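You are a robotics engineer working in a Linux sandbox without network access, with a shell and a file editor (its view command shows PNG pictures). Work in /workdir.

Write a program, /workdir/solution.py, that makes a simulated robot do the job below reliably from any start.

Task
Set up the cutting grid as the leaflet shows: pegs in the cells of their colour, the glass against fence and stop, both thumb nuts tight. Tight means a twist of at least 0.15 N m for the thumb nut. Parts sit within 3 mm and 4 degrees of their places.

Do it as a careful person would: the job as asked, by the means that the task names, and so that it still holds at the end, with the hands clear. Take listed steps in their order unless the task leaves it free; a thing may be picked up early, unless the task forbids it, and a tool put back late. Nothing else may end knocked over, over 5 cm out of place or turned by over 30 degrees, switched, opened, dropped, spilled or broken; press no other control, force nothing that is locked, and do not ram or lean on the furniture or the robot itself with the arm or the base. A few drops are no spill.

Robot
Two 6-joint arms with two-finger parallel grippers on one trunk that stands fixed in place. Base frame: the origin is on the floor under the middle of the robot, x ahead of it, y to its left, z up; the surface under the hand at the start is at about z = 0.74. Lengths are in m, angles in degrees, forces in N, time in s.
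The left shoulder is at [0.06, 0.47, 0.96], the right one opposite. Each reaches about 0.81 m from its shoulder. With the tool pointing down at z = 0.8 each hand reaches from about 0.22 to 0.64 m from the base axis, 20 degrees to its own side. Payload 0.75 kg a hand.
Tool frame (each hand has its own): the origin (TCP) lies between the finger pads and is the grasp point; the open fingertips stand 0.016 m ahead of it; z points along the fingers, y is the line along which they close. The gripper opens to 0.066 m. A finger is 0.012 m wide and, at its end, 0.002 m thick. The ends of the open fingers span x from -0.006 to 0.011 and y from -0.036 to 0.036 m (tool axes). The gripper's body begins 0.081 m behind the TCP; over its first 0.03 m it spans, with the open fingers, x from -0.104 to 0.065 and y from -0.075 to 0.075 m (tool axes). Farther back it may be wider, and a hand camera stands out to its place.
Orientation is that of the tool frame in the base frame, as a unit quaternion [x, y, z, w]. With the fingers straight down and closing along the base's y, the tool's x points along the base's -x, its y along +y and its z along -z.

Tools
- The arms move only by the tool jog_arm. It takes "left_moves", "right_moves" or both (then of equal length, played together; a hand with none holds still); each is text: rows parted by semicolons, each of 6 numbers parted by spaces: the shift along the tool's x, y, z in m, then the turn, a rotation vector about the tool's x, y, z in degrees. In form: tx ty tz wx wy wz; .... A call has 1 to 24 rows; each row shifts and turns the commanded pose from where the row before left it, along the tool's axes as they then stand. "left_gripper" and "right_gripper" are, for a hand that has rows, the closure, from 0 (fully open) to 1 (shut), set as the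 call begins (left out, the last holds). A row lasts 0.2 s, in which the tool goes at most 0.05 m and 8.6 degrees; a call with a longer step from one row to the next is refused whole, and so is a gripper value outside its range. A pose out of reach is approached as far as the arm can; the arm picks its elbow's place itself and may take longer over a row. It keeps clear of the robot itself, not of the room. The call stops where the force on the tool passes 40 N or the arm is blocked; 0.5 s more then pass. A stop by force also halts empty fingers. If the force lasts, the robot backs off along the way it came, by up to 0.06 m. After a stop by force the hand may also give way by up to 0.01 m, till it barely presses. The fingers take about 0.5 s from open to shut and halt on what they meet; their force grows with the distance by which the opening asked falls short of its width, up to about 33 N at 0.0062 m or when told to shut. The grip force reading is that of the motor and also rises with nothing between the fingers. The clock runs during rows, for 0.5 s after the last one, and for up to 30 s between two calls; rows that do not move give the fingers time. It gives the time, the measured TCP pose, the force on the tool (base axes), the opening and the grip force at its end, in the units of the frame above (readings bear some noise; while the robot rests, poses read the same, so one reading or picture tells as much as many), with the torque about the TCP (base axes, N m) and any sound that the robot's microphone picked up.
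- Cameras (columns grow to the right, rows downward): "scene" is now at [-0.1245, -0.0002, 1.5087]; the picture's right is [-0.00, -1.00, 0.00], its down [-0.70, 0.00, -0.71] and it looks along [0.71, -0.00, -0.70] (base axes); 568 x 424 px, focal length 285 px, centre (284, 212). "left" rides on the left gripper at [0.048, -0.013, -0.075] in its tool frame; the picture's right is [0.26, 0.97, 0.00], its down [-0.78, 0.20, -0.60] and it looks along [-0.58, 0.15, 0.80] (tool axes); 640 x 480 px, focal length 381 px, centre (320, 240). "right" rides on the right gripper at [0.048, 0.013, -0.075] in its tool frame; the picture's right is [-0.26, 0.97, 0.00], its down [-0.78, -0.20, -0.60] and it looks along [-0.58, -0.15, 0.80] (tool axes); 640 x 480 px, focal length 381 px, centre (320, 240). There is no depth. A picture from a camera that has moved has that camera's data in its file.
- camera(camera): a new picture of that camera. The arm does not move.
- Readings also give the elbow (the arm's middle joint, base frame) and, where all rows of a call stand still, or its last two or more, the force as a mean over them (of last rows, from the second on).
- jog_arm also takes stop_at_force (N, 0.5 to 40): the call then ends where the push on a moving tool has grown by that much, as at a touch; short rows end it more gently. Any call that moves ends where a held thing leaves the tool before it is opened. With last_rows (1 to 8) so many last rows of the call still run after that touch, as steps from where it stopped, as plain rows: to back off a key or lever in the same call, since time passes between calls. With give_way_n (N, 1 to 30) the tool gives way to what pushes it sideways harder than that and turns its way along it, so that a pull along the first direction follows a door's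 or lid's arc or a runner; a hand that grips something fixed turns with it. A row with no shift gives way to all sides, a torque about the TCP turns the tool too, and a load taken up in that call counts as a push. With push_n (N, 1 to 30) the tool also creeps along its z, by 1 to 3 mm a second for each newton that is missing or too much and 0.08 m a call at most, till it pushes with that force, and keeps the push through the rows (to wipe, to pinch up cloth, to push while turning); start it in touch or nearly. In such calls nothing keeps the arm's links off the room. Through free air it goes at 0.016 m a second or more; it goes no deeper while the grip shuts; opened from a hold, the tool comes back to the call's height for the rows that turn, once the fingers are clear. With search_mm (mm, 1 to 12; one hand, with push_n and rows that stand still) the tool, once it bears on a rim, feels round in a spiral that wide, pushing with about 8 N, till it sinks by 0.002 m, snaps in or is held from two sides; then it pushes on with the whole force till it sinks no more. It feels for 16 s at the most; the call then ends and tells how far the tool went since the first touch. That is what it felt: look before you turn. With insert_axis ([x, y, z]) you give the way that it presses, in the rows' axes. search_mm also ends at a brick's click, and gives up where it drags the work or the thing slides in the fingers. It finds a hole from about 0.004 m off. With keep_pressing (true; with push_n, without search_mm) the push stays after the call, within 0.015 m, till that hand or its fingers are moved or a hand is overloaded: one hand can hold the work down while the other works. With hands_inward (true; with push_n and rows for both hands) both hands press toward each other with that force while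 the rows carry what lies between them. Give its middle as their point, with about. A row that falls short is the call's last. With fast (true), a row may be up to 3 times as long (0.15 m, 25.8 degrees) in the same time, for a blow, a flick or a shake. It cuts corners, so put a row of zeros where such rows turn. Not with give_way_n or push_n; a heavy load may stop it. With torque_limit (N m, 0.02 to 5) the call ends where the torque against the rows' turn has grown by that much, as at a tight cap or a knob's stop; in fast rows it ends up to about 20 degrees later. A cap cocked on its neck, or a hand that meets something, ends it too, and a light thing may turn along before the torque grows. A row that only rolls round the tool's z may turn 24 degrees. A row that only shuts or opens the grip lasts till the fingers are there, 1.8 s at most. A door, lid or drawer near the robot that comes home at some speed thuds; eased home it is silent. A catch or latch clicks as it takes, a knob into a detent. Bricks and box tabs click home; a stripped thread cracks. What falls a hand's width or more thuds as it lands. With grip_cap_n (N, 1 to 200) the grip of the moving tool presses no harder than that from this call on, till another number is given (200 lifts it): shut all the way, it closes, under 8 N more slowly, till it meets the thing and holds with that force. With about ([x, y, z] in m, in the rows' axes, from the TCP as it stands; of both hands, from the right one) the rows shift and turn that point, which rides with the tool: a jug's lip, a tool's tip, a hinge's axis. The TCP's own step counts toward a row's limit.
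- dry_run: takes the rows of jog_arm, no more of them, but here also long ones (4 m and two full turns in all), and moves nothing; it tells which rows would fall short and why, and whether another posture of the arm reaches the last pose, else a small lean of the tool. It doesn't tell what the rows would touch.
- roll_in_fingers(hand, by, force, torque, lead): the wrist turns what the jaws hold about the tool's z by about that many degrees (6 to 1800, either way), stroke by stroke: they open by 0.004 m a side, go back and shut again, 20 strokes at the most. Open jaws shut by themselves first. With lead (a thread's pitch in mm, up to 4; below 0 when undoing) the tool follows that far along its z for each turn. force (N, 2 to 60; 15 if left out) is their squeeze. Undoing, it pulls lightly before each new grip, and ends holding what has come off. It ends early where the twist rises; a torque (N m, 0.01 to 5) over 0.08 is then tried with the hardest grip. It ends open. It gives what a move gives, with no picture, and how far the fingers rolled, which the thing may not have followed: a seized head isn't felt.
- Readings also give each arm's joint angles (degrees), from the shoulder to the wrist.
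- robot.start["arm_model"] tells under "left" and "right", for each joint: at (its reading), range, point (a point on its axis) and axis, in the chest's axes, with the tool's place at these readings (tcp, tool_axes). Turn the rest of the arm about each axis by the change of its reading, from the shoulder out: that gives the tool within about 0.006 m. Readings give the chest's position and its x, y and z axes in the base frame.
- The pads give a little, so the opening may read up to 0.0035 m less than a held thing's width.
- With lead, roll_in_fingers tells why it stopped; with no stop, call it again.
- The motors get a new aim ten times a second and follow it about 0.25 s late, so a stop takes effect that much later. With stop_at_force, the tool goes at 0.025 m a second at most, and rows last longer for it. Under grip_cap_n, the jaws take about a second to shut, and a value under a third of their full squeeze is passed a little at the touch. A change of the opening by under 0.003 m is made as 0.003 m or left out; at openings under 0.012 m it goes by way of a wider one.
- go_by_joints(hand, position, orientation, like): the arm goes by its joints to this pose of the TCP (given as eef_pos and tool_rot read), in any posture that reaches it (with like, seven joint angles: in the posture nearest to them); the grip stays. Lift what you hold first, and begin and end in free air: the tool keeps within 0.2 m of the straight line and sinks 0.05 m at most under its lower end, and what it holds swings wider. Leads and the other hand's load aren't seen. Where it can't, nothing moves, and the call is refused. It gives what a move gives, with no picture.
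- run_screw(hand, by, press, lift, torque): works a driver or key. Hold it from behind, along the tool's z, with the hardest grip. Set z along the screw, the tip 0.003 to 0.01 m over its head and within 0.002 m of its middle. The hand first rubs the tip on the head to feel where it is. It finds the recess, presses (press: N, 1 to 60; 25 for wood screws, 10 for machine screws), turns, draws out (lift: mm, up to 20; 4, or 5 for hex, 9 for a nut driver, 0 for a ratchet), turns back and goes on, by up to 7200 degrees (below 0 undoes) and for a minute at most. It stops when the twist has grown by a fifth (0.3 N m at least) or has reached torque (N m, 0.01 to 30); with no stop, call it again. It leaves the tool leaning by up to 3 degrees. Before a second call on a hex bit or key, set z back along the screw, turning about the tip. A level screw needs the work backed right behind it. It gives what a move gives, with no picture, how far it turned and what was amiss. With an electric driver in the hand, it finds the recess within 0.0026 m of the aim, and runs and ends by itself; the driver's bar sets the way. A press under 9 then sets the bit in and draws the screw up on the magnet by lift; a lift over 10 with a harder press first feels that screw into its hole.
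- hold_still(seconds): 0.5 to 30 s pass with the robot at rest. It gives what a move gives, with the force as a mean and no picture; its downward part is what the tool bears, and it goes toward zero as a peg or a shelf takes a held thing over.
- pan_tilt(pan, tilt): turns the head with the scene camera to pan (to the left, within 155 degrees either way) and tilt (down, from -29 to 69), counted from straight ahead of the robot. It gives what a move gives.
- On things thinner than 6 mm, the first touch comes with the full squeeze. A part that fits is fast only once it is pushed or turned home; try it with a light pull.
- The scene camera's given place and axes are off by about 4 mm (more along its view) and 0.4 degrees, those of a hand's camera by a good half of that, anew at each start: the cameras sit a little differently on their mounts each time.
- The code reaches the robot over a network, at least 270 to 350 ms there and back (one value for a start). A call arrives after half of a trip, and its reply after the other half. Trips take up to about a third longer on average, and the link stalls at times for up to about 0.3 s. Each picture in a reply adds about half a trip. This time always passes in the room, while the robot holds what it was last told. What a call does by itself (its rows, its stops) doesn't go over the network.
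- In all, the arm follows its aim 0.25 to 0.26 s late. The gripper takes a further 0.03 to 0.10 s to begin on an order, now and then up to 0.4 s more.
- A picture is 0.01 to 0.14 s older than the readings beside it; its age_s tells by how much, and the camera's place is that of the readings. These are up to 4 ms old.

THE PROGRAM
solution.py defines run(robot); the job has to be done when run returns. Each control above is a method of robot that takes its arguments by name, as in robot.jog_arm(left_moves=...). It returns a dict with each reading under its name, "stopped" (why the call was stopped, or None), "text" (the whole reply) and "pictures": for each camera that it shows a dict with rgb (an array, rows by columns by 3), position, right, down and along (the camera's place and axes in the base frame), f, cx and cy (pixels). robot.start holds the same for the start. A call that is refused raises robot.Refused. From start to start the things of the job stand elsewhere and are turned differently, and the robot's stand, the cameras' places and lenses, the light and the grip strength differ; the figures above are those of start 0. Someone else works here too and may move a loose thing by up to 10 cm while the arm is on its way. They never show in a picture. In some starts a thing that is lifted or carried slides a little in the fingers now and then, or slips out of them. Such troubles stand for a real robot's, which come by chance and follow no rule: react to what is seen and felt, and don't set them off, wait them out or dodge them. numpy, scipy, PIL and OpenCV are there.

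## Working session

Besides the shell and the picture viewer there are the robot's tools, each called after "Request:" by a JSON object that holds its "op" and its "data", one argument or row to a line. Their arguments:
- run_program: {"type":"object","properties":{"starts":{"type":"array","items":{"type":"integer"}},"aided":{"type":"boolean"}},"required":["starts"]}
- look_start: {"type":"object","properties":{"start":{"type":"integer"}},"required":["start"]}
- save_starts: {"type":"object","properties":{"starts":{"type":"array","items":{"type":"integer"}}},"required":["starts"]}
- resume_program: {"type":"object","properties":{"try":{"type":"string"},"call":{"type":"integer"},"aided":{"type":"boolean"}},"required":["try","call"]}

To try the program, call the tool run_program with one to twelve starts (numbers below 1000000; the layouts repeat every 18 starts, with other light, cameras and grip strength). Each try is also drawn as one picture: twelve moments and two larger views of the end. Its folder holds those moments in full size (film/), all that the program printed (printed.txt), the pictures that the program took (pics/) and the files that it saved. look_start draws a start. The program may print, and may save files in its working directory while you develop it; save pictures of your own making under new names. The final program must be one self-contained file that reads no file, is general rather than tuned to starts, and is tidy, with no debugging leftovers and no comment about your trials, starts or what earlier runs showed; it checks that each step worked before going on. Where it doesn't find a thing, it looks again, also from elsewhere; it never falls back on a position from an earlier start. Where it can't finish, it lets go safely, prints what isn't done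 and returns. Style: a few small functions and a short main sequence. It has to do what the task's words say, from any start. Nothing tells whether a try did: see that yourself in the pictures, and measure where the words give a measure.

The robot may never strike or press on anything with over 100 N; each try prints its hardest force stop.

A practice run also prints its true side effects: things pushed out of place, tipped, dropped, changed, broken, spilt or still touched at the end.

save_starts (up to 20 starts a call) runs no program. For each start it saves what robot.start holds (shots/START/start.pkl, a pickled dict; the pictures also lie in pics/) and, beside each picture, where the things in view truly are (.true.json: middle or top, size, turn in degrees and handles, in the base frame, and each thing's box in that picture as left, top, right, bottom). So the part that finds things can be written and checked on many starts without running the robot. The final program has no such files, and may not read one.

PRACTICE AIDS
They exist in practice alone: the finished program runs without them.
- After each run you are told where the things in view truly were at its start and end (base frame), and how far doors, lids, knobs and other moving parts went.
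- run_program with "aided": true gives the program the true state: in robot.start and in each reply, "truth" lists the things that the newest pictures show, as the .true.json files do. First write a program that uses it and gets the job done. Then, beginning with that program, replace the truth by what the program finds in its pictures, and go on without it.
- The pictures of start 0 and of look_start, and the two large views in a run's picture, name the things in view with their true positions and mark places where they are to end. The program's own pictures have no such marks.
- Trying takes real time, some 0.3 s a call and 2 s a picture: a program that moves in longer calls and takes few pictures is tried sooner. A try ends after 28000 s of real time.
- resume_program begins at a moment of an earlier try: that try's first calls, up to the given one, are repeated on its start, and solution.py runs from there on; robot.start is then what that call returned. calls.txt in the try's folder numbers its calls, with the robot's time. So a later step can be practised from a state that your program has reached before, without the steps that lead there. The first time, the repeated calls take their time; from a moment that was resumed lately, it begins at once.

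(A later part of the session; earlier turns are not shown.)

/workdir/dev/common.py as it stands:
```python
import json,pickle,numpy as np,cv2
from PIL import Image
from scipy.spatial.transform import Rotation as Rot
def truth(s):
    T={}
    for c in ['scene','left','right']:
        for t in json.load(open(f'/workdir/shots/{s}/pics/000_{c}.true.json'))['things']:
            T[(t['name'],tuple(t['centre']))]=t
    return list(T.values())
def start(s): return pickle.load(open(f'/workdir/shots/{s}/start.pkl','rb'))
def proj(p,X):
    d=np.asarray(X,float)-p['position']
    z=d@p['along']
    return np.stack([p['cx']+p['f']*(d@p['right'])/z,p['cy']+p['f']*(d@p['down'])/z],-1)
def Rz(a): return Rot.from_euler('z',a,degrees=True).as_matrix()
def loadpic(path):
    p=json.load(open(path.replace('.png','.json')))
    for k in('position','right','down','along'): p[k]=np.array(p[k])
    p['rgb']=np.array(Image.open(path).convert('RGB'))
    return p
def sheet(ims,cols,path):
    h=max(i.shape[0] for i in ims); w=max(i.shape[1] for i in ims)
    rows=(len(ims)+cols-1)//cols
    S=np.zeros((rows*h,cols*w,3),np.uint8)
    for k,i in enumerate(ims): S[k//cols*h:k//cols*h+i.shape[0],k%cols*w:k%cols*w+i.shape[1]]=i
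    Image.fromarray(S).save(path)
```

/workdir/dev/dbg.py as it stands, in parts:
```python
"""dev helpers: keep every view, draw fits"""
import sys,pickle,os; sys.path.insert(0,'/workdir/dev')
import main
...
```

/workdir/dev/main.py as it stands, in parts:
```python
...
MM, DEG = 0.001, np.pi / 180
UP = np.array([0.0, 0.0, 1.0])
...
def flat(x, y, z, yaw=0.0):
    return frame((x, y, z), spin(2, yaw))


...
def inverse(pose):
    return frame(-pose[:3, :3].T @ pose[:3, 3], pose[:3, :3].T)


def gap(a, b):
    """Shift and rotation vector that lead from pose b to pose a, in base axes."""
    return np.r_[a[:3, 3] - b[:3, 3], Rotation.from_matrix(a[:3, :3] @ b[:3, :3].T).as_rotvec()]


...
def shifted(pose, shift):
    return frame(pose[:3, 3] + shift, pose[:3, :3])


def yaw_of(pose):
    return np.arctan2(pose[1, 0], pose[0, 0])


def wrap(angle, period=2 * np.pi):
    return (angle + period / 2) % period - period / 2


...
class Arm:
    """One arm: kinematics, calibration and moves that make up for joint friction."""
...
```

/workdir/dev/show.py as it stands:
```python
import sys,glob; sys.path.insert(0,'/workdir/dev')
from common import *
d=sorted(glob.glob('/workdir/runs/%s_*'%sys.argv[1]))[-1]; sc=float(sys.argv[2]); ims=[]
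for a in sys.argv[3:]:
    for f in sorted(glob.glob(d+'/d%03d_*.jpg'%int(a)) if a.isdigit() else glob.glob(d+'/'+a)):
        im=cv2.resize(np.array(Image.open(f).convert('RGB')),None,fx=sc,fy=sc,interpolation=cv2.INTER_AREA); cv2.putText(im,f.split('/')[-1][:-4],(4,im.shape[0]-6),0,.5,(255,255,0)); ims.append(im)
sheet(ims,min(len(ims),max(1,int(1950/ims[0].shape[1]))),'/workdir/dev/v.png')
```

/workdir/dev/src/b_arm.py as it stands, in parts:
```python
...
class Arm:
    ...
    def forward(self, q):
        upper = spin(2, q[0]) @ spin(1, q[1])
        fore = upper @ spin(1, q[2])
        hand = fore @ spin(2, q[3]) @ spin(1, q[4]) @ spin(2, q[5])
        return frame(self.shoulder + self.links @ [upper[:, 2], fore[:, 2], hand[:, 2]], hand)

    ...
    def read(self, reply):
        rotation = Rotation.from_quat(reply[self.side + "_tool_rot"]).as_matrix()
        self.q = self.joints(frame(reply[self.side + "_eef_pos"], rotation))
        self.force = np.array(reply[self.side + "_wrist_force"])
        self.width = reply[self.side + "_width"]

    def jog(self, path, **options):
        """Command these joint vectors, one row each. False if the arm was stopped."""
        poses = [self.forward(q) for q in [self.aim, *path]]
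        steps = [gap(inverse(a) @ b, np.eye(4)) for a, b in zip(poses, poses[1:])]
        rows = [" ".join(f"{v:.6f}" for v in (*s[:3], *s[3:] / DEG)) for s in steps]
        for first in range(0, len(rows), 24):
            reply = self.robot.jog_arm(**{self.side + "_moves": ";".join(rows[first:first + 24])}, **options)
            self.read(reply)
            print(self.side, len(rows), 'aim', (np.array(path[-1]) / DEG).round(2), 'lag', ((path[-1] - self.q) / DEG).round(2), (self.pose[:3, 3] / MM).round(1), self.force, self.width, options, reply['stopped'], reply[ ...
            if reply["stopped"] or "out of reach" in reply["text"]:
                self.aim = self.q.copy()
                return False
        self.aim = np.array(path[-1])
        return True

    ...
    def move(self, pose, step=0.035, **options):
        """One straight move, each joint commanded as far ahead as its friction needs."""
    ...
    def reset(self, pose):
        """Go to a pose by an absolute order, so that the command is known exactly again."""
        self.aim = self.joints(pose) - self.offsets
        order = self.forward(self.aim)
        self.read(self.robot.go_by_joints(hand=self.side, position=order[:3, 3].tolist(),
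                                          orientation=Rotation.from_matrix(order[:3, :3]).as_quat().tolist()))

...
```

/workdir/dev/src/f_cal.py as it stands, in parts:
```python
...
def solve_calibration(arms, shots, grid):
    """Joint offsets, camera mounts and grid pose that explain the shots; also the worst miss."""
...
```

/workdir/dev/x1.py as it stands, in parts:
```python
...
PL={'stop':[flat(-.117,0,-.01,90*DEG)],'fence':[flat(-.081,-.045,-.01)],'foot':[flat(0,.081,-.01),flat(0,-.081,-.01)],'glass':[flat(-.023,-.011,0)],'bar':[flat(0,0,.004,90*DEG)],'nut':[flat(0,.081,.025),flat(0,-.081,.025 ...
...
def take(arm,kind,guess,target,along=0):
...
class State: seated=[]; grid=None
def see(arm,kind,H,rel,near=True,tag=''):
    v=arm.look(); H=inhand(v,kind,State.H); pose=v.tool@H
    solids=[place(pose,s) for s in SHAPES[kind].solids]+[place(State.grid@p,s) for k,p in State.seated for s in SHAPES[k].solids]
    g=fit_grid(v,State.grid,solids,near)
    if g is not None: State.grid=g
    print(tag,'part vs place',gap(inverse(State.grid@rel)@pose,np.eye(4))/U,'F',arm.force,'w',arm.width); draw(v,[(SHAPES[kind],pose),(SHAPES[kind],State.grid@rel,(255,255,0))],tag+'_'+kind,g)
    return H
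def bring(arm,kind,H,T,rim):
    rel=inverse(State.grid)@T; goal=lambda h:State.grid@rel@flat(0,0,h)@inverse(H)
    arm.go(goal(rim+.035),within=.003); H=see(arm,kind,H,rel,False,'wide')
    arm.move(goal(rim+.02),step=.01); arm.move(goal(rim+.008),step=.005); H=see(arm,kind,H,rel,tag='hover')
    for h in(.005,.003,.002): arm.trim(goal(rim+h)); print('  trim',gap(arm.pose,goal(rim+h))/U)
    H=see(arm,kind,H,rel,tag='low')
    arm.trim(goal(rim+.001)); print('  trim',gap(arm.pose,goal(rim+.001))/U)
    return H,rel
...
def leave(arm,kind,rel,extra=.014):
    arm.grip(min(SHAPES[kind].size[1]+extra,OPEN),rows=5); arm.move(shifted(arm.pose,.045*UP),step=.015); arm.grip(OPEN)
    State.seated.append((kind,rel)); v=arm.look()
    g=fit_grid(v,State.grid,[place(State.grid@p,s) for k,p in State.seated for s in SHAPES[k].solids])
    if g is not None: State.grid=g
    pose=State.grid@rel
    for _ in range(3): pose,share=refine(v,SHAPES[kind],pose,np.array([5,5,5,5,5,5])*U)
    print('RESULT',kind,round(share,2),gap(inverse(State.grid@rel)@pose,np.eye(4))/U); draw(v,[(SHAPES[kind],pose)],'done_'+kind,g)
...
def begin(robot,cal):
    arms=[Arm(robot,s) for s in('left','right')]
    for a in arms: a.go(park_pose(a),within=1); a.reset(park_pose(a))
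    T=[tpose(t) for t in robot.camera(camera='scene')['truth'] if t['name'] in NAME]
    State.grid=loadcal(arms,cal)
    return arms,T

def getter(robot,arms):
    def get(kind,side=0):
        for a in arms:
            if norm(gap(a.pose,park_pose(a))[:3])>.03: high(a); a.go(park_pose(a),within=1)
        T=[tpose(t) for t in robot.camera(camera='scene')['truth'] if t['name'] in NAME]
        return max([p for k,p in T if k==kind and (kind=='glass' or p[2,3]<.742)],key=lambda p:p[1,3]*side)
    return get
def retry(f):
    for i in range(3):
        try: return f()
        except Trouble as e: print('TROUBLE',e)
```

Request:
{"op": "run_program", "data": {
  "starts": [4,0,5,12],
  "aided": true
}}

```text
start 4: the program ran to its end; ended at 116 s after 46 calls; force stops 0; side effects: none; picture: runs/019_start4/film.png
truly, at the start (base frame, m): waffle cutting grid middle [0.402, -0.096, 0.748], turned -94.0 degrees; squaring fence middle [0.443, 0.325, 0.752], turned 139.0 degrees; glass stop middle [0.46, 0.143, 0.753], turned -167.0 degrees; bar foot middle [0.37, 0.182, 0.757], turned -91.0 degrees; bar foot middle [0.31, -0.416, 0.757], turned -27.0 degrees; long teal glass strip middle [0.556, 0.21, 0.759], turned -90.0 degrees; guide bar middle [0.54, -0.361, 0.747], turned 28.0 degrees; thumb nut middle [0.433, -0.283, 0.748], turned -176.0 degrees; thumb nut middle [0.326, -0.297, 0.748], turned 140.0 degrees; strip rest middle [0.556, 0.21, 0.749], turned -90.0 degrees
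truly, at the end (base frame, m): waffle cutting grid middle [0.402, -0.096, 0.748], turned -94.0 degrees; squaring fence middle [0.443, 0.325, 0.752], turned 139.0 degrees; glass stop middle [0.46, 0.143, 0.753], turned -167.0 degrees; bar foot middle [0.37, 0.182, 0.757], turned -91.0 degrees; bar foot middle [0.31, -0.416, 0.757], turned -27.0 degrees; long teal glass strip middle [0.556, 0.21, 0.759], turned -90.0 degrees; guide bar middle [0.54, -0.361, 0.747], turned 28.0 degrees; thumb nut middle [0.433, -0.283, 0.748], turned -176.0 degrees; thumb nut middle [0.326, -0.297, 0.748], turned 140.0 degrees
  0.  -0.1]
  cal left 0.8 [ 0.09 -0.18  0.31  0.18 -1.04  5.44] [ 0.02  1.66 -0.24  0.09 -0.03  0.05] [ 0.41 -0.09] -94.16
   grid fit 883 905 misfit 0.0 [-0.1 -0.   0.3  0.   0.   0. ]
  cal left 0.9 [ 0.06 -0.13  0.25  0.2  -1.03  5.44] [ 0.07  1.71 -0.31  0.08 -0.04  0.04] [ 0.41 -0.09] -94.19
   grid fit 994 1036 misfit 0.0 [-0.1 -0.2 -0.2  0.  -0.   0. ]
  cal left 0.7 [ 0.05 -0.13  0.26  0.2  -1.04  5.41] [ 0.03  1.85 -0.3   0.08 -0.04  0.04] [ 0.41 -0.09] -94.17
   grid fit 876 888 misfit 0.0 [ 0.1 -0.2  0.4 -0.   0.   0. ]
  cal left 0.9 [ 0.03 -0.07  0.21  0.2  -1.02  5.42] [ 0.11  1.9  -0.47  0.05 -0.03  0.04] [ 0.41 -0.1 ] -94.19
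   grid fit 606 621 misfit 0.0 [ 0.2  0.2 -0.1  0.   0.1  0. ]
  cal left 1.0 [ 0.02 -0.07  0.21  0.21 -1.02  5.44] [ 0.25  1.81 -0.46  0.05 -0.04  0.03] [ 0.41 -0.1 ] -94.22
   grid fit 744 765 misfit 0.0 [-0.2 -0.1 -0.   0.   0.  -0. ]
  cal left 1.0 [ 0.01 -0.07  0.2   0.22 -1.02  5.44] [ 0.27  1.81 -0.44  0.05 -0.04  0.03] [ 0.41 -0.1 ] -94.23
   grid fit 1079 1079 misfit 0.0 [ 8.8  9.9  8.5  1.7 -3.8 -1.2]
  cal right 1.0 [-1.14 -0.42  0.26  2.08  3.77 -1.77] [-0.18  0.24 -0.82  0.04  0.03  0.  ] [ 0.39 -0.1 ] -95.47
   grid fit 1147 1149 misfit 8.0 [ 2.9  2.3  1.4  0.  -0.2  0.1]
   grid fit 878 878 misfit 0.0 [ 4.7  4.9  0.5 -0.  -0.2 -0.1]
  cal right 1.0 [-1.87 -0.02 -0.41  2.02  4.23 -3.  ] [ 1.84  1.82  1.26 -0.12  0.08 -0.02] [ 0.4 -0.1] -94.93
   grid fit 1037 1057 misfit 0.0 [ 1.3 -0.5 -0.  -0.2 -0.3 -0.1]
  cal right 1.3 [-1.75 -0.24 -0.12  1.99  4.23 -2.62] [ 2.55  1.07  1.01 -0.21  0.15  0.02] [ 0.4 -0.1] -95.16
   grid fit 799 801 misfit 0.0 [ 0.6 -0.4  0.  -0.  -0.  -0. ]
  cal right 1.4 [-1.71 -0.26 -0.08  2.    4.19 -2.55] [ 2.73  0.94  0.74 -0.19  0.15  0.01] [ 0.4 -0.1] -95.2
   grid fit 981 991 misfit 0.0 [ 3.5 -2.3  0.3 -0.4 -0.5 -0.3]
  cal right 3.2 [-1.55 -0.28  0.15  1.91  3.83 -2.23] [ 2.98  1.26 -0.3  -0.05  0.28  0.11] [ 0.4 -0.1] -95.33
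   grid fit 866 875 misfit 0.0 [-0.7  1.6 -0.2  0.2 -0.1  0.1]
  cal right 3.4 [-1.6  -0.35  0.23  1.96  3.87 -2.29] [ 3.1   1.46 -0.02 -0.08  0.24  0.08] [ 0.4 -0.1] -95.33
   grid fit 852 862 misfit 0.0 [ 0.1  0.9  0.4  0.  -0.2 -0. ]
  cal right 3.4 [-1.62 -0.3   0.18  1.99  3.89 -2.36] [ 3.09  1.71  0.15 -0.07  0.22  0.06] [ 0.4 -0.1] -95.31
   grid fit 827 830 misfit 0.0 [-0.2  0.9  0.5  0.1  0.  -0. ]
  cal right 3.5 [-1.61 -0.26  0.12  1.97  3.9  -2.34] [ 3.06  1.79  0.2  -0.07  0.22  0.06] [ 0.4 -0.1] -95.31
[-6.12 -4.05  0.    0.    0.   -1.31]

start 0: the program ran to its end; ended at 114 s after 46 calls; force stops 0; side effects: none; picture: runs/019_start0/film.png
truly, at the start (base frame, m): waffle cutting grid middle [0.442, 0.059, 0.748], turned -89.0 degrees; squaring fence middle [0.465, 0.409, 0.752], turned 10.0 degrees; glass stop middle [0.401, 0.3, 0.753], turned 136.0 degrees; bar foot middle [0.291, 0.423, 0.757], turned 175.0 degrees; bar foot middle [0.347, -0.175, 0.757], turned -10.0 degrees; long teal glass strip middle [0.567, 0.329, 0.759], turned -92.0 degrees; guide bar middle [0.464, -0.308, 0.747], turned -58.0 degrees; thumb nut middle [0.53, -0.143, 0.748], turned -130.0 degrees; thumb nut middle [0.587, -0.15, 0.748], turned -90.0 degrees; strip rest middle [0.567, 0.329, 0.749], turned -92.0 degrees
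truly, at the end (base frame, m): waffle cutting grid middle [0.442, 0.059, 0.748], turned -89.0 degrees; squaring fence middle [0.465, 0.409, 0.752], turned 10.0 degrees; glass stop middle [0.401, 0.3, 0.753], turned 136.0 degrees; bar foot middle [0.291, 0.423, 0.757], turned 175.0 degrees; bar foot middle [0.347, -0.175, 0.757], turned -10.0 degrees; long teal glass strip middle [0.567, 0.329, 0.759], turned -92.0 degrees; guide bar middle [0.464, -0.308, 0.747], turned -58.0 degrees; thumb nut middle [0.53, -0.143, 0.748], turned -130.0 degrees; thumb nut middle [0.587, -0.15, 0.748], turned -90.0 degrees
0.45 0.06] -88.37
   grid fit 820 851 misfit 0.0 [ 0.7  0.4 -0.3  0.  -0.   0. ]
  cal left 1.3 [-0.08 -0.32  0.19  0.43 -1.33  0.12] [-1.42  0.74 -6.21  0.03 -0.29 -0.18] [0.45 0.06] -88.28
   grid fit 941 1001 misfit 0.0 [ 1.1  1.2 -0.5  0.1 -0.2  0.1]
  cal left 1.3 [-0.08 -0.19  0.04  0.46 -1.37  0.09] [-1.37  1.02 -6.6   0.09 -0.34 -0.21] [0.45 0.06] -88.26
   grid fit 895 925 misfit 0.0 [ 0.8 -0.  -0.5 -0.  -0.2 -0. ]
  cal left 1.7 [-0.05 -0.18  0.01  0.42 -1.37  0.11] [-1.38  1.1  -6.7   0.13 -0.31 -0.19] [0.45 0.06] -88.24
   grid fit 789 800 misfit 0.0 [ 0.8 -1.  -0.2 -0.2 -0.2 -0. ]
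  cal left 1.6 [-0.04 -0.14 -0.05  0.39 -1.3   0.07] [-1.41  1.16 -6.65  0.11 -0.27 -0.16] [0.45 0.06] -88.18
   grid fit 777 810 misfit 0.0 [ 0.1 -0.3 -0.1 -0.1  0.   0. ]
  cal left 1.6 [-0.04 -0.14 -0.06  0.39 -1.28  0.03] [-1.46  1.12 -6.62  0.11 -0.26 -0.16] [0.45 0.06] -88.13
   grid fit 1066 1067 misfit 0.0 [-14.1   3.7   1.6   2.6   2.4  -2.2]
  cal right 1.6 [ 0.9   0.42 -0.36 -3.35  0.96 -0.11] [ 0.09  0.19  0.06  0.   -0.03 -0.03] [0.44 0.05] -89.02
   grid fit 1054 1059 misfit 0.0 [ 1.  -0.2  0.5  0.  -0.2  0.1]
  cal right 1.6 [ 0.91  0.56 -0.57 -3.39  1.22 -0.21] [-0.16  0.82  0.53 -0.13  0.06  0.05] [0.44 0.05] -88.92
   grid fit 881 881 misfit 0.0 [-0.2  0.1 -0.6  0.1  0.1 -0. ]
  cal right 1.6 [ 0.91  0.34 -0.27 -3.41  1.07 -0.15] [ 0.06  0.83  0.76 -0.05  0.08  0.06] [0.44 0.05] -88.97
   grid fit 1049 1053 misfit 0.0 [-1.3  0.7 -0.3  0.   0.2  0.1]
  cal right 1.6 [ 0.86  0.65 -0.62 -3.38  1.05 -0.4 ] [-0.61  1.66 -0.02 -0.02  0.03  0.03] [0.44 0.06] -88.78
   grid fit 831 835 misfit 0.0 [-0.5  0.1  0.2  0.   0.1  0. ]
  cal right 1.6 [ 0.85  0.69 -0.66 -3.42  1.07 -0.42] [-0.69  1.77 -0.   -0.06  0.03  0.04] [0.44 0.06] -88.75
   grid fit 984 996 misfit 0.0 [-1.   0.8  0.7  0.1  0.1  0.1]
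  cal right 1.6 [ 0.84  0.59 -0.55 -3.38  1.11 -0.42] [-0.63  1.5   0.38 -0.1  -0.01  0.  ] [0.44 0.06] -88.78
   grid fit 881 894 misfit 0.0 [-0.4  0.3  0.6 -0.   0.1 -0. ]
  cal right 1.6 [ 0.83  0.59 -0.54 -3.39  1.11 -0.43] [-0.68  1.52  0.49 -0.12  0.    0.01] [0.44 0.06] -88.77
   grid fit 718 721 misfit 0.0 [-0.6 -0.4 -0.3 -0.   0.2  0. ]
  cal right 1.7 [ 0.84  0.58 -0.5  -3.43  1.09 -0.4 ] [-0.61  1.47  0.37 -0.13  0.03  0.03] [0.44 0.06] -88.77
   grid fit 803 806 misfit 0.0 [ 0.2 -0.2 -0.5 -0.1  0.   0.1]
  cal right 1.7 [ 0.84  0.56 -0.48 -3.43  1.09 -0.41] [-0.64  1.36  0.42 -0.13  0.03  0.03] [0.44 0.05] -88.76
[ 0.45 -4.1   0.    0.    0.    0.24]

start 5: the program ran to its end; ended at 114 s after 45 calls; force stops 0; side effects: none; picture: runs/019_start5/film.png
truly, at the start (base frame, m): waffle cutting grid middle [0.51, 0.001, 0.748], turned -100.0 degrees; squaring fence middle [0.309, 0.263, 0.752], turned -86.0 degrees; glass stop middle [0.407, 0.232, 0.753], turned 88.0 degrees; bar foot middle [0.502, 0.343, 0.757], turned 77.0 degrees; bar foot middle [0.686, -0.284, 0.757], turned -151.0 degrees; long teal glass strip middle [0.59, 0.296, 0.759], turned -90.0 degrees; guide bar middle [0.344, -0.316, 0.747], turned 163.0 degrees; thumb nut middle [0.498, -0.229, 0.748], turned 76.0 degrees; thumb nut middle [0.47, -0.327, 0.748], turned 48.0 degrees; strip rest middle [0.59, 0.296, 0.749], turned -90.0 degrees
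truly, at the end (base frame, m): waffle cutting grid middle [0.51, 0.001, 0.748], turned -100.0 degrees; squaring fence middle [0.309, 0.263, 0.752], turned -86.0 degrees; glass stop middle [0.407, 0.232, 0.753], turned 88.0 degrees; bar foot middle [0.502, 0.343, 0.757], turned 77.0 degrees; bar foot middle [0.686, -0.284, 0.757], turned -151.0 degrees; long teal glass strip middle [0.59, 0.296, 0.759], turned -90.0 degrees; guide bar middle [0.344, -0.316, 0.747], turned 163.0 degrees; thumb nut middle [0.498, -0.229, 0.748], turned 76.0 degrees; thumb nut middle [0.47, -0.327, 0.748], turned 48.0 degrees
  0.06] [0.5 0. ] -99.59
   grid fit 814 845 misfit 0.0 [-0.3  0.  -0.1  0.   0.   0. ]
  cal left 0.3 [ 0.26  0.4  -0.57 -0.62  3.37  2.66] [-1.31 -0.26  2.55  0.11 -0.01  0.05] [0.5 0. ] -99.68
   grid fit 940 980 misfit 0.0 [ 0.3  0.2  0.7  0.1 -0.2  0.1]
  cal left 0.9 [ 0.18  0.3  -0.43 -0.62  3.31  2.5 ] [-1.59 -0.45  2.77  0.14 -0.03  0.05] [0.5 0. ] -99.6
   grid fit 920 942 misfit 0.0 [-0.3 -0.3  0.2 -0.1  0.  -0. ]
  cal left 1.0 [ 0.15  0.29 -0.41 -0.63  3.33  2.52] [-1.63 -0.45  2.83  0.12 -0.02  0.06] [ 0.5 -0. ] -99.65
   grid fit 696 713 misfit 0.0 [ 0.1 -0.1 -0.2  0.   0.   0. ]
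  cal left 1.1 [ 0.11  0.3  -0.43 -0.62  3.34  2.54] [-1.51 -0.43  2.88  0.12 -0.02  0.05] [ 0.5 -0. ] -99.71
   grid fit 690 714 misfit 0.0 [-0.3  0.1 -0.2  0.   0.1 -0. ]
  cal left 1.1 [ 0.08  0.3  -0.42 -0.61  3.33  2.53] [-1.53 -0.39  2.83  0.12 -0.03  0.05] [ 0.5 -0. ] -99.73
   grid fit 1094 1094 misfit 0.0 [ 14.8 -12.7  -4.7  -0.8   0.5  -3.1]
  cal right 1.1 [ 0.95 -0.76  0.81  0.13 -1.   -2.76] [-0.17 -0.26 -0.19 -0.02  0.03 -0.01] [0.5 0. ] -99.14
   grid fit 1056 1061 misfit 0.0 [ 1.6  0.1  1.3 -0.2 -0.1  0. ]
  cal right 1.1 [ 0.7   0.14 -0.6   0.39 -0.5  -3.52] [-0.34  0.64  0.2  -0.1  -0.14 -0.14] [0.51 0.01] -98.67
   grid fit 862 862 misfit 0.0 [ 0.3  0.2 -0.3 -0.1 -0.1 -0. ]
  cal right 1.2 [ 0.66  0.16 -0.54  0.43 -0.48 -3.5 ] [ 0.07  0.6  -0.3  -0.21 -0.17 -0.17] [0.51 0.01] -98.72
   grid fit 1077 1084 misfit 0.0 [-0.2  0.1  0.  -0.1 -0.1 -0. ]
  cal right 1.3 [ 0.69  0.33 -0.76  0.42 -0.41 -3.5 ] [-0.24  0.71 -0.7  -0.23 -0.15 -0.15] [0.51 0.01] -98.7
   grid fit 859 865 misfit 0.0 [ 0.2 -0.2 -0.3  0.   0.  -0. ]
  cal right 1.3 [ 0.69  0.3  -0.72  0.43 -0.42 -3.47] [-0.12  0.61 -0.77 -0.23 -0.16 -0.16] [0.51 0.01] -98.73
   grid fit 1009 1022 misfit 0.0 [ 0.1  0.5  0.   0.  -0.   0.1]
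  cal right 1.3 [ 0.69  0.29 -0.68  0.45 -0.44 -3.45] [-0.11  0.69 -0.85 -0.22 -0.17 -0.17] [0.51 0.01] -98.74
   grid fit 905 923 misfit 0.0 [ 0.   0.3 -0.1 -0.  -0.   0. ]
  cal right 1.3 [ 0.69  0.27 -0.68  0.46 -0.44 -3.46] [-0.2   0.74 -0.71 -0.21 -0.17 -0.17] [0.51 0.01] -98.73
   grid fit 684 690 misfit 0.0 [-0.2  0.2  0.3 -0.  -0.1 -0. ]
  cal right 1.3 [ 0.68  0.27 -0.67  0.47 -0.45 -3.46] [-0.07  0.84 -0.69 -0.21 -0.18 -0.18] [0.51 0.01] -98.75
   grid fit 706 711 misfit 0.0 [-0.3 -0.1  0.2  0.1  0.  -0.1]
  cal right 1.4 [ 0.69  0.29 -0.67  0.46 -0.46 -3.43] [ 0.01  0.94 -0.8  -0.22 -0.19 -0.18] [0.51 0.01] -98.77
[-1.72  6.69  0.    0.    0.    1.23]

start 12: the program ran to its end; ended at 113 s after 47 calls; force stops 0; side effects: none; picture: runs/019_start12/film.png
truly, at the start (base frame, m): waffle cutting grid middle [0.438, -0.032, 0.748], turned -22.0 degrees; squaring fence middle [0.327, 0.255, 0.752], turned 95.0 degrees; glass stop middle [0.406, 0.167, 0.753], turned -137.0 degrees; bar foot middle [0.446, 0.272, 0.757], turned -10.0 degrees; bar foot middle [0.332, -0.307, 0.757], turned 98.0 degrees; long teal glass strip middle [0.567, 0.238, 0.759], turned -117.0 degrees; guide bar middle [0.537, -0.342, 0.747], turned 5.0 degrees; thumb nut middle [0.378, -0.323, 0.748], turned -171.0 degrees; thumb nut middle [0.431, -0.282, 0.748], turned -120.0 degrees; strip rest middle [0.567, 0.238, 0.749], turned -117.0 degrees
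truly, at the end (base frame, m): waffle cutting grid middle [0.438, -0.032, 0.748], turned -22.0 degrees; squaring fence middle [0.327, 0.255, 0.752], turned 95.0 degrees; glass stop middle [0.406, 0.167, 0.753], turned -137.0 degrees; bar foot middle [0.446, 0.272, 0.757], turned -10.0 degrees; bar foot middle [0.332, -0.307, 0.757], turned 98.0 degrees; long teal glass strip middle [0.567, 0.238, 0.759], turned -117.0 degrees; guide bar middle [0.537, -0.342, 0.747], turned 5.0 degrees; thumb nut middle [0.378, -0.323, 0.748], turned -171.0 degrees; thumb nut middle [0.431, -0.282, 0.748], turned -120.0 degrees
 0.    0.07  0.15  0.15] [ 0.44 -0.03] -21.75
   grid fit 916 942 misfit 0.0 [-1.3  0.7 -0.8  0.   0.  -0. ]
  cal left 1.0 [-0.1   0.38 -0.36  0.72 -0.54  1.59] [-0.29 -1.21  0.14  0.1   0.19  0.17] [ 0.44 -0.03] -21.69
   grid fit 842 868 misfit 0.0 [-0.2  0.   0.2  0.   0.   0. ]
  cal left 0.9 [-0.07  0.38 -0.36  0.73 -0.54  1.61] [-0.28 -1.17  0.2   0.09  0.19  0.17] [ 0.44 -0.03] -21.68
   grid fit 1028 1078 misfit 0.0 [-0.7 -0.5  0.6 -0.   0.1 -0. ]
  cal left 0.9 [-0.04  0.27 -0.24  0.71 -0.52  1.61] [-0.33 -1.44  0.57  0.07  0.21  0.19] [ 0.44 -0.03] -21.64
   grid fit 1077 1098 misfit 0.0 [-0.1 -0.1  0.5 -0.   0.1  0. ]
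  cal left 1.2 [-0.04  0.31 -0.26  0.73 -0.51  1.61] [-0.22 -1.44  0.52  0.04  0.2   0.18] [ 0.44 -0.03] -21.64
   grid fit 771 785 misfit 0.0 [-0.3  0.4  0.3  0.1  0.1 -0. ]
  cal left 1.2 [-0.03  0.32 -0.26  0.75 -0.54  1.62] [-0.22 -1.44  0.45  0.05  0.19  0.16] [ 0.44 -0.03] -21.64
   grid fit 730 744 misfit 0.0 [-0.   0.1 -0.1  0.   0.  -0. ]
  cal left 1.2 [-0.02  0.31 -0.24  0.75 -0.54  1.63] [-0.2  -1.46  0.46  0.04  0.18  0.16] [ 0.44 -0.03] -21.65
   grid fit 1019 1030 misfit 0.0 [-3.7 -7.3  3.   1.1  0.8 -3.6]
  cal right 1.2 [ 0.7   0.31  0.16 -1.3  -0.08 -1.85] [-0.06  0.01  0.12 -0.    0.01 -0.02] [ 0.44 -0.03] -22.35
   grid fit 981 992 misfit 12.0 [ 1.3  1.3 -0.2 -0.2 -0.2 -0.1]
   grid fit 872 872 misfit 0.0 [ 1.   1.9 -1.5 -0.4  0.2 -0. ]
  cal right 1.2 [ 0.3   0.02  0.35 -1.03 -0.12 -2.37] [ 2.2   0.02  1.31  0.01 -0.18 -0.22] [ 0.44 -0.03] -22.26
   grid fit 934 936 misfit 0.0 [-1.5  0.1 -0.6  0.   0.3  0.1]
  cal right 1.2 [ 0.21  0.27 -0.04 -0.96 -0.05 -2.7 ] [ 1.43  0.58  1.54  0.07 -0.25 -0.25] [ 0.44 -0.03] -22.04
   grid fit 812 826 misfit 8.0 [-0.5  0.3  0.2  0.   0.  -0. ]
   grid fit 935 948 misfit 0.0 [-0.9  0.6  0.2  0.2  0.2  0.1]
  cal right 1.1 [ 0.17  0.36 -0.21 -0.95  0.11 -2.86] [ 1.11  0.57  1.77  0.   -0.31 -0.29] [ 0.44 -0.03] -21.94
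   grid fit 959 985 misfit 0.0 [-0.9  0.1  0.4  0.   0.1 -0.1]
  cal right 1.4 [ 0.15  0.32 -0.12 -0.98  0.09 -2.87] [ 1.29  0.64  1.94 -0.03 -0.3  -0.29] [ 0.44 -0.03] -21.95
   grid fit 979 1000 misfit 4.0 [-0.5 -0.9 -0.2 -0.1  0.2 -0. ]
  cal right 1.3 [ 0.15  0.27 -0.06 -1.01  0.04 -2.86] [ 1.3   0.5   1.91 -0.02 -0.27 -0.26] [ 0.44 -0.03] -21.94
   grid fit 813 834 misfit 4.0 [ 0.5 -0.6 -0.2 -0.2 -0.   0. ]
  cal right 1.3 [ 0.13  0.27 -0.07 -0.99  0.04 -2.93] [ 1.23  0.4   1.96 -0.02 -0.25 -0.25] [ 0.44 -0.03] -21.91
[ 1.28 -0.99  0.    0.    0.    0.09]
```

```bash
cd /workdir && cp runs/019_start4/cal.pkl dev/cal4.pkl; cp runs/019_start0/cal.pkl dev/cal0.pkl; cp runs/019_start5/cal.pkl dev/cal5.pkl; cp runs/019_start12/cal.pkl dev/cal12.pkl; cat > dev/t14.py <<'E'
from common import *
from dbg import *
for s in(4,0,5,12):
    class Fake: start=start(s)
    arms=[Arm(Fake,k) for k in('left','right')]; A=dict(zip(('left','right'),arms))
    sh,g=pickle.load(open(f'/workdir/runs/019_start{s}/shots.pkl','rb')); sh=[(A[k],q,p) for k,q,p in sh]
    g,w=solve_calibration(arms,sh,g); print(s)
    for arm,q,seen in sh: print(arm.side,(q/DEG).round(0),gap(g@seen@inverse(arm.lens@arm.mount),arm.forward(q+arm.offsets))/U)
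E
cd dev; python t14.py | head -42; cd ..; cat runs/016_start4/solution.py
cat > solution.py <<'E'
import sys; sys.path.insert(0,'/workdir/dev')
from x1 import *
def run(robot):
    arms,T=begin(robot,'/workdir/dev/cal4.pkl'); L,R=arms; get=getter(robot,arms)
    for kind in('stop','fence'):
        arm=L
        H,T=retry(lambda:take(arm,kind,get(kind),State.grid@PL[kind][0]))
        for off in((0,0,0),(2,0,0),(-1.5,2,1),(0,-3,0))if kind=='stop' else((0,0,0),(1.5,1,0),(0,0,1.5)):
            print('=====',kind,off)
            T=State.grid@PL[kind][0] if abs(wrap(yaw_of(T)-yaw_of(State.grid@PL[kind][0])))<1 else State.grid@PL[kind][0]@flat(0,0,0,np.pi)
            H,rel=bring(arm,kind,H,T@flat(off[0]*MM,off[1]*MM,0,off[2]*DEG),.01); rel=inverse(State.grid)@T
            z=arm.pose
            r=robot.jog_arm(**{arm.side+'_moves':';'.join(['0 0 0 0 0 0']*3)},push_n=14,search_mm=4); arm.read(r)
            print('SEARCH',gap(arm.pose,z)/U,r['stopped'],r['text'][r['text'].index('head pan'):].split('\n')[1:],r['t'],r['text'][:r['text'].index('left_eef')])
            see(arm,kind,H,rel,tag='pushed')
            arm.aim=arm.q.copy(); arm.move(shifted(arm.pose,.03*UP),step=.005); arm.reset(shifted(arm.pose,.02*UP))
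        H,rel=bring(arm,kind,H,T,.01)
        r=robot.jog_arm(**{arm.side+'_moves':';'.join(['0 0 0 0 0 0']*3)},push_n=14,search_mm=4); arm.read(r); arm.aim=arm.q.copy()
        leave(arm,kind,rel); arm.reset(shifted(arm.pose,.02*UP))
E
```

```text
4
left [-63.  45.  50.   0.  85.  -5.] [-0.25  0.01 -0.11  0.    0.01 -0.02]
left [-59.  54.  41.   8.  99.  33.] [-0.09  0.08 -0.01  0.02 -0.03 -0.01]
left [-51.  60.  38.  -0.  83.  73.] [-0.06  0.3   0.14  0.01 -0.01 -0.01]
left [-47.  41.  78. -18.  48.  47.] [ 0.21 -0.09  0.62  0.    0.03  0.04]
left [-60.  63.  36.  -0.  81.  -7.] [-0.15 -0.11 -0.24 -0.01 -0.   -0.  ]
left [-64.  29.  99.   5.  28. -15.] [ 0.37  0.03  0.44 -0.03  0.07 -0.01]
left [-72.  56.  50.  12.  66. -59.] [-0.22  0.16 -0.39  0.01  0.02 -0.02]
left [-64.  59.  39.  -5.  84. -80.] [ 0.04  0.02 -0.07  0.01 -0.01 -0.02]
left [-59.  62.  35.  -7. 102. -26.] [ 0.14  0.14 -0.23  0.01 -0.07 -0.01]
right [54. 16. 94.  0. 69.  7.] [ 0.39 -0.29  0.26 -0.07 -0.04 -0.02]
right [ 39.  36.  80.  -2.  61. -78.] [ 0.21 -0.46 -0.17  0.11 -0.08  0.01]
right [ 33.  16. 118.  24.  31. -64.] [ 0.11  0.26  0.01  0.25 -0.01  0.05]
right [52. 35. 88. -2. 53.  5.] [ 0.02 -0.17  0.02 -0.06 -0.03  0.02]
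right [ 59.   4. 134. -15.  14.  24.] [-1.29  1.07  0.03  0.24  0.35  0.18]
right [ 69.  28.  98. -19.  42.  68.] [ 0.24 -0.22  0.27 -0.08  0.02 -0.05]
right [57. 46. 62.  3. 69. 78.] [ 0.21 -0.24  0.08 -0.01  0.12  0.02]
right [51. 53. 51.  5. 90. 23.] [ 0.12 -0.48 -0.32 -0.11 -0.01  0.03]
0
left [-52.  25.  82.   0.  73.  -6.] [ 0.67  0.29  0.11 -0.03 -0.01  0.01]
left [-48.  50.  48.   8.  96.  33.] [ 0.85 -0.02 -0.14 -0.09  0.02  0.07]
left [-37.  49.  58.  -0.  75.  79.] [ 0.13  0.18 -0.55 -0.08  0.03  0.03]
left [-33.  24. 105. -22.  40.  60.] [-0.77 -0.13 -0.81  0.06 -0.03 -0.07]
left [-49.  46.  69.  -0.  67.  -2.] [ 0.07  0.06  0.09 -0.02 -0.03 -0.04]
left [-54.  14. 121.   8.  21. -15.] [-0.7  -0.76  0.19 -0.06  0.06 -0.09]
left [-64.  38.  82.  15.  53. -61.] [-0.12 -0.36  0.78 -0.01  0.1  -0.01]
left [-53.  59.  39.  -5.  85. -76.] [-0.1   0.27  0.33  0.09  0.12  0.05]
left [-47.  59.  41.  -8. 101. -21.] [-0.03  0.16  0.14  0.03  0.   -0.01]
right [58. 44. 52. -0. 84.  5.] [-0.43  0.33 -0.01  0.01  0.03  0.02]
right [ 55.  53.  40.  -5.  98. -34.] [-0.34  0.11  0.06 -0.03  0.07  0.01]
right [ 45.  57.  40.   3.  80. -77.] [-0.04  0.27  0.71 -0.08  0.01  0.03]
right [ 42.  38.  84.  22.  44. -53.] [ 0.34 -0.07  0.28 -0.05 -0.08 -0.04]
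right [55. 62. 39.  3. 78.  2.] [-0.06  0.02 -0.13  0.01 -0.02 -0.  ]
right [ 59.  27. 103.  -2.  25.  11.] [ 0.5  -0.3  -0.34 -0.07 -0.04 -0.06]
right [67. 52. 55. -9. 62. 54.] [ 0.18 -0.4  -0.67 -0.02  0.01  0.01]
right [59. 60. 36.  8. 84. 76.] [ 0.14  0.15 -0.07  0.   -0.1  -0.02]
right [54. 60. 38. 10. 99. 21.] [-0.29  0.17  0.2   0.05 -0.04 -0.04]
5
left [-51.  43.  54.   0.  83.  -5.] [-0.11 -0.19  0.31  0.02 -0.   -0.01]
left [-48.  54.  39.   9.  96.  33.] [-0.18  0.   -0.05  0.01 -0.03  0.01]
left [-39.  60.  36.   1.  81.  75.] [-0.13  0.22  0.07 -0.01 -0.03  0.01]
left [-36.  37.  85. -18.  42.  51.] [ 0.14 -0.03  0.01 -0.02 -0.01  0.03]
import sys; sys.path.insert(0,'/workdir/dev')
from x1 import *
def run(robot):
    arms,T=begin(robot,'/workdir/dev/cal4.pkl'); L,R=arms; get=getter(robot,arms)
    retry(lambda:peg(L,'stop',get('stop')))
    retry(lambda:peg(L,'fence',get('fence')))
    retry(lambda:peg(R,'foot',get('foot',-1),0))
```

Request:
{"op": "run_program", "data": {
  "starts": [4],
  "aided": true
}}

```text
start 4: the program ran to its end; ended at 381 s after 176 calls; force stops 0; side effects: none; picture: runs/020_start4/film.png
truly, at the start (base frame, m): waffle cutting grid middle [0.402, -0.096, 0.748], turned -94.0 degrees; squaring fence middle [0.443, 0.325, 0.752], turned 139.0 degrees; glass stop middle [0.46, 0.143, 0.753], turned -167.0 degrees; bar foot middle [0.37, 0.182, 0.757], turned -91.0 degrees; bar foot middle [0.31, -0.416, 0.757], turned -27.0 degrees; long teal glass strip middle [0.556, 0.21, 0.759], turned -90.0 degrees; guide bar middle [0.54, -0.361, 0.747], turned 28.0 degrees; thumb nut middle [0.433, -0.283, 0.748], turned -176.0 degrees; thumb nut middle [0.326, -0.297, 0.748], turned 140.0 degrees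; strip rest middle [0.556, 0.21, 0.749], turned -90.0 degrees
truly, at the end (base frame, m): waffle cutting grid middle [0.402, -0.095, 0.748], turned -91.0 degrees; squaring fence middle [0.358, -0.014, 0.758], turned 89.0 degrees; glass stop middle [0.412, 0.016, 0.769], turned -90.0 degrees; bar foot middle [0.37, 0.182, 0.757], turned -91.0 degrees; bar foot middle [0.31, -0.416, 0.757], turned -27.0 degrees; guide bar middle [0.54, -0.361, 0.747], turned 28.0 degrees; thumb nut middle [0.433, -0.283, 0.748], turned -176.0 degrees; thumb nut middle [0.326, -0.297, 0.748], turned 140.0 degrees; strip rest middle [0.556, 0.21, 0.749], turned -90.0 degrees; cutting grid leaflet middle [0.757, 0.005, 0.873], turned -75.0 degrees
4  0.04  0.04  0.1 ]
   grid fit 304 313 misfit 0.0 [-1.7  1.6  0.1  0.  -0.   0.2]
wide part vs place [-0.79 -2.98 46.71 -0.16  0.48  0.32] F [ 2.1 -4.2  2. ] w 0.0171
  inhand fence 0.74 [ 0.91 -0.64  0.11 -0.   -0.    0.13] loose 0.87 [ 1.93 -0.36  1.36  0.04  0.8  -0.1 ]
   grid fit 226 239 misfit 0.0 [-0.2  0.2  0.1 -0.   0.  -0. ]
hover part vs place [-1.92 -0.59 17.33 -0.06  0.23 -0.05] F [ 2.5 -4.2  3.4] w 0.0171
  trim [-0.07  0.63 -1.8   0.69  0.07 -0.1 ]
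  trim [-0.36  0.93 -0.3   0.77  0.16 -0.1 ]
  trim [-0.27  0.63  0.1   0.77  0.16 -0.1 ]
  inhand fence 0.74 [-0.2  -0.43  0.06  0.   -0.03 -0.23] loose 0.92 [-0.32 -0.26  1.64  0.02  0.6  -0.14]
   grid fit 196 212 misfit 0.0 [-0.  -0.1 -0.1 -0.  -0.   0. ]
low part vs place [-0.24  0.71 11.83  0.15 -0.65 -0.44] F [-4.8  7.7  1.9] w 0.0171
  trim [-0.03 -1.25  0.79  0.56  0.08 -0.08]
SEARCH [  0.95  -1.72 -13.13  -0.71  -0.59  -0.1 ] stopped in row 3 (left hand): it sank and bears again, or is held from two sides; the commanded pose is now the measured one ['stopped in row 3 (left hand): it sank and bears again, or is held from two sides; the commanded pose is now the measured one'] 344.6 t: 344.6

  inhand fence 0.68 [ 1.32 -0.59  0.08 -0.   -0.06 -0.68] loose 0.86 [ 1.15 -0.25  1.43  0.03  0.59 -0.96]
   grid fit 142 157 misfit 0.0 [ 0.4 -1.2  0.2 -0.   0.   0.1]
pushed part vs place [ 1.14  1.46 -1.34 -0.51  0.27  1.02] F [ 0.8 -1.7  2.3] w 0.0171
  inhand fence 0.67 [ 2.34 -0.4   0.09 -0.01 -0.04 -0.84] loose 0.78 [ 1.93 -0.05  1.46  0.05  1.08 -1.2 ]
   grid fit 272 279 misfit 0.0 [-0.5  1.5 -0.4  0.  -0.   0.1]
wide part vs place [ 1.12  0.01 44.78 -0.17  0.04 -0.71] F [ 1.6 -5.7 -1.1] w 0.0171
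  inhand fence 0.7 [ 1.3  -0.65  0.08 -0.   -0.05 -0.53] loose 0.86 [ 1.06 -0.19  1.83  0.03  0.83 -0.92]
   grid fit 278 292 misfit 0.0 [-0.2 -0.2  0.1 -0.  -0.  -0. ]
hover part vs place [-0.7  -1.15 16.69 -0.07  0.16  0.52] F [ 2.4 -3.3  2.7] w 0.0171
  trim [-0.75  1.98 -3.24  0.83  0.48  0.34]
  trim [-0.17  1.07 -1.22  0.51  0.31  0.18]
  trim [ 0.01 -0.23 -0.21  0.26  0.38 -0.07]
  inhand fence 0.69 [ 1.32 -0.45  0.08 -0.   -0.04 -0.72] loose 0.88 [ 0.95 -0.16  1.99  0.    1.11 -0.95]
   grid fit 187 210 misfit 0.0 [ 0.1 -0.1  0.1  0.   0.   0. ]
low part vs place [-0.18  0.82 11.45  0.29 -0.1  -0.19] F [-6.6  9.   2. ] w 0.0171
  trim [-0.12 -0.62  0.57  0.09  0.19 -0.34]
   grid fit 838 856 misfit 0.0 [ 1.6 -2.5 -0.1  0.   0.  -0.1]
RESULT fence 0.87 [-0.19  1.96 -0.07 -0.24  0.11  0.29]
```

```bash
cd /workdir && grep -E "=====|SEARCH|low part|pushed part|RESULT|TROUBLE" runs/020_start4/printed.txt | cut -c1-230; ls runs/020_start4/*.jpg | xargs -n1 basename | tr '\n' ' '
```

```text
===== stop (0, 0, 0)
low part vs place [-0.11  0.28 11.49  0.14  0.02  0.09] F [ 0.8 -1.2  3.2] w 0.0171
SEARCH [  2.15  -2.53 -11.92  -0.92  -0.68  -0.01] stopped in row 3 (left hand): it sank and bears again, or is held from two sides; the commanded pose is now the measured one ['stopped in row 3 (left hand): it sank and bears agai
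pushed part vs place [ 0.63 -0.16 -2.03 -0.55 -0.61  0.26] F [  8.8 -12.    4.5] w 0.0171
===== stop (2, 0, 0)
low part vs place [ 0.1  -1.    9.62 -0.22  0.01  0.18] F [-4.1  4.9  0.6] w 0.0171
SEARCH [  7.76  -4.05 -11.42  -0.8   -0.92  -0.23] stopped in row 3 (left hand): it sank and bears again, or is held from two sides; the commanded pose is now the measured one ['stopped in row 3 (left hand): it sank and bears agai
pushed part vs place [ 0.38 -0.08 -2.39 -0.86 -1.19  0.78] F [ 10.2 -13.8   3.6] w 0.0171
===== stop (-1.5, 2, 1)
low part vs place [-0.82 -0.25 12.34  0.21 -0.37 -0.16] F [1.2 0.  1.9] w 0.0171
SEARCH [  1.75  -2.76 -14.15   0.    -0.69  -0.47] None [] 138.3 t: 138.3
pushed part vs place [ 2.05 -0.1  -2.27  0.06 -1.37  0.24] F [-13.9  19.3  11. ] w 0.0171
===== stop (0, -3, 0)
low part vs place [-0.44  1.19  9.42  0.23 -0.1  -0.29] F [ 2.6 -1.9  2.6] w 0.0171
SEARCH [  3.74   0.58 -12.36  -1.62  -1.81   0.67] None [] 177.9 t: 177.9
pushed part vs place [11.69 -4.1  -3.12 -1.56 -2.07  2.21] F [ 16.1 -14.8  11.2] w 0.0157
low part vs place [-1.21  1.31 11.58  0.04  0.58  0.11] F [-14.2  15.9   1.9] w 0.0157
RESULT stop 0.68 [-1.76 -2.6   7.54  3.01 -2.2  -1.15]
===== fence (0, 0, 0)
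low part vs place [-0.43  0.58 11.67 -0.09 -0.12 -0.08] F [-3.4  4.9  3.1] w 0.0171
SEARCH [  1.55  -1.52 -13.22  -0.81  -0.65   0.31] stopped in row 3 (left hand): it sank and bears again, or is held from two sides; the commanded pose is now the measured one ['stopped in row 3 (left hand): it sank and bears agai
pushed part vs place [ 0.07 -1.33 -1.06 -0.93  0.7  -0.02] F [1.1 0.  2.9] w 0.0171
===== fence (1.5, 1, 0)
low part vs place [-2.01 -0.5  10.01 -0.11  0.43  0.13] F [-1.6  1.4  2.2] w 0.0171
SEARCH [  0.76  -1.34 -11.16   0.08  -0.56  -0.26] None [] 319.0 t: 319.0
pushed part vs place [ 1.01  0.75 -1.38 -0.29  0.15 -0.1 ] F [-10.3  19.6  12. ] w 0.0171
===== fence (0, 0, 1.5)
low part vs place [-0.24  0.71 11.83  0.15 -0.65 -0.44] F [-4.8  7.7  1.9] w 0.0171
SEARCH [  0.95  -1.72 -13.13  -0.71  -0.59  -0.1 ] stopped in row 3 (left hand): it sank and bears again, or is held from two sides; the commanded pose is now the measured one ['stopped in row 3 (left hand): it sank and bears agai
pushed part vs place [ 1.14  1.46 -1.34 -0.51  0.27  1.02] F [ 0.8 -1.7  2.3] w 0.0171
low part vs place [-0.18  0.82 11.45  0.29 -0.1  -0.19] F [-6.6  9.   2. ] w 0.0171
RESULT fence 0.87 [-0.19  1.96 -0.07 -0.24  0.11  0.29]
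d001_loc_stop.jpg d002_loc_stop.jpg d003_grip_stop.jpg d004_lift_stop.jpg d005_wide_stop.jpg d006_hover_stop.jpg d007_low_stop.jpg d008_pushed_stop.jpg d009_wide_stop.jpg d010_hover_stop.jpg d011_low_stop.jpg d012_pushed_stop.jpg d013_wide_stop.jpg d014_hover_stop.jpg d015_low_stop.jpg d016_pushed_stop.jpg d017_wide_stop.jpg d018_hover_stop.jpg d019_low_stop.jpg d020_pushed_stop.jpg d021_wide_stop.jpg d022_hover_stop.jpg d023_low_stop.jpg d024_done_stop.jpg d025_loc_fence.jpg d026_loc_fence.jpg d027_grip_fence.jpg d028_lift_fence.jpg d029_wide_fence.jpg d030_hover_fence.jpg d031_low_fence.jpg d032_pushed_fence.jpg d033_wide_fence.jpg d034_hover_fence.jpg d035_low_fence.jpg d036_pushed_fence.jpg d037_wide_fence.jpg d038_hover_fence.jpg d039_low_fence.jpg d040_pushed_fence.jpg d041_wide_fence.jpg d042_hover_fence.jpg d043_low_fence.jpg d044_done_fence.jpg 
```

```bash
cd /workdir/dev && python show.py 020 0.75 7 8 16 19 20 23 24 44
```

```text
(no output)
```

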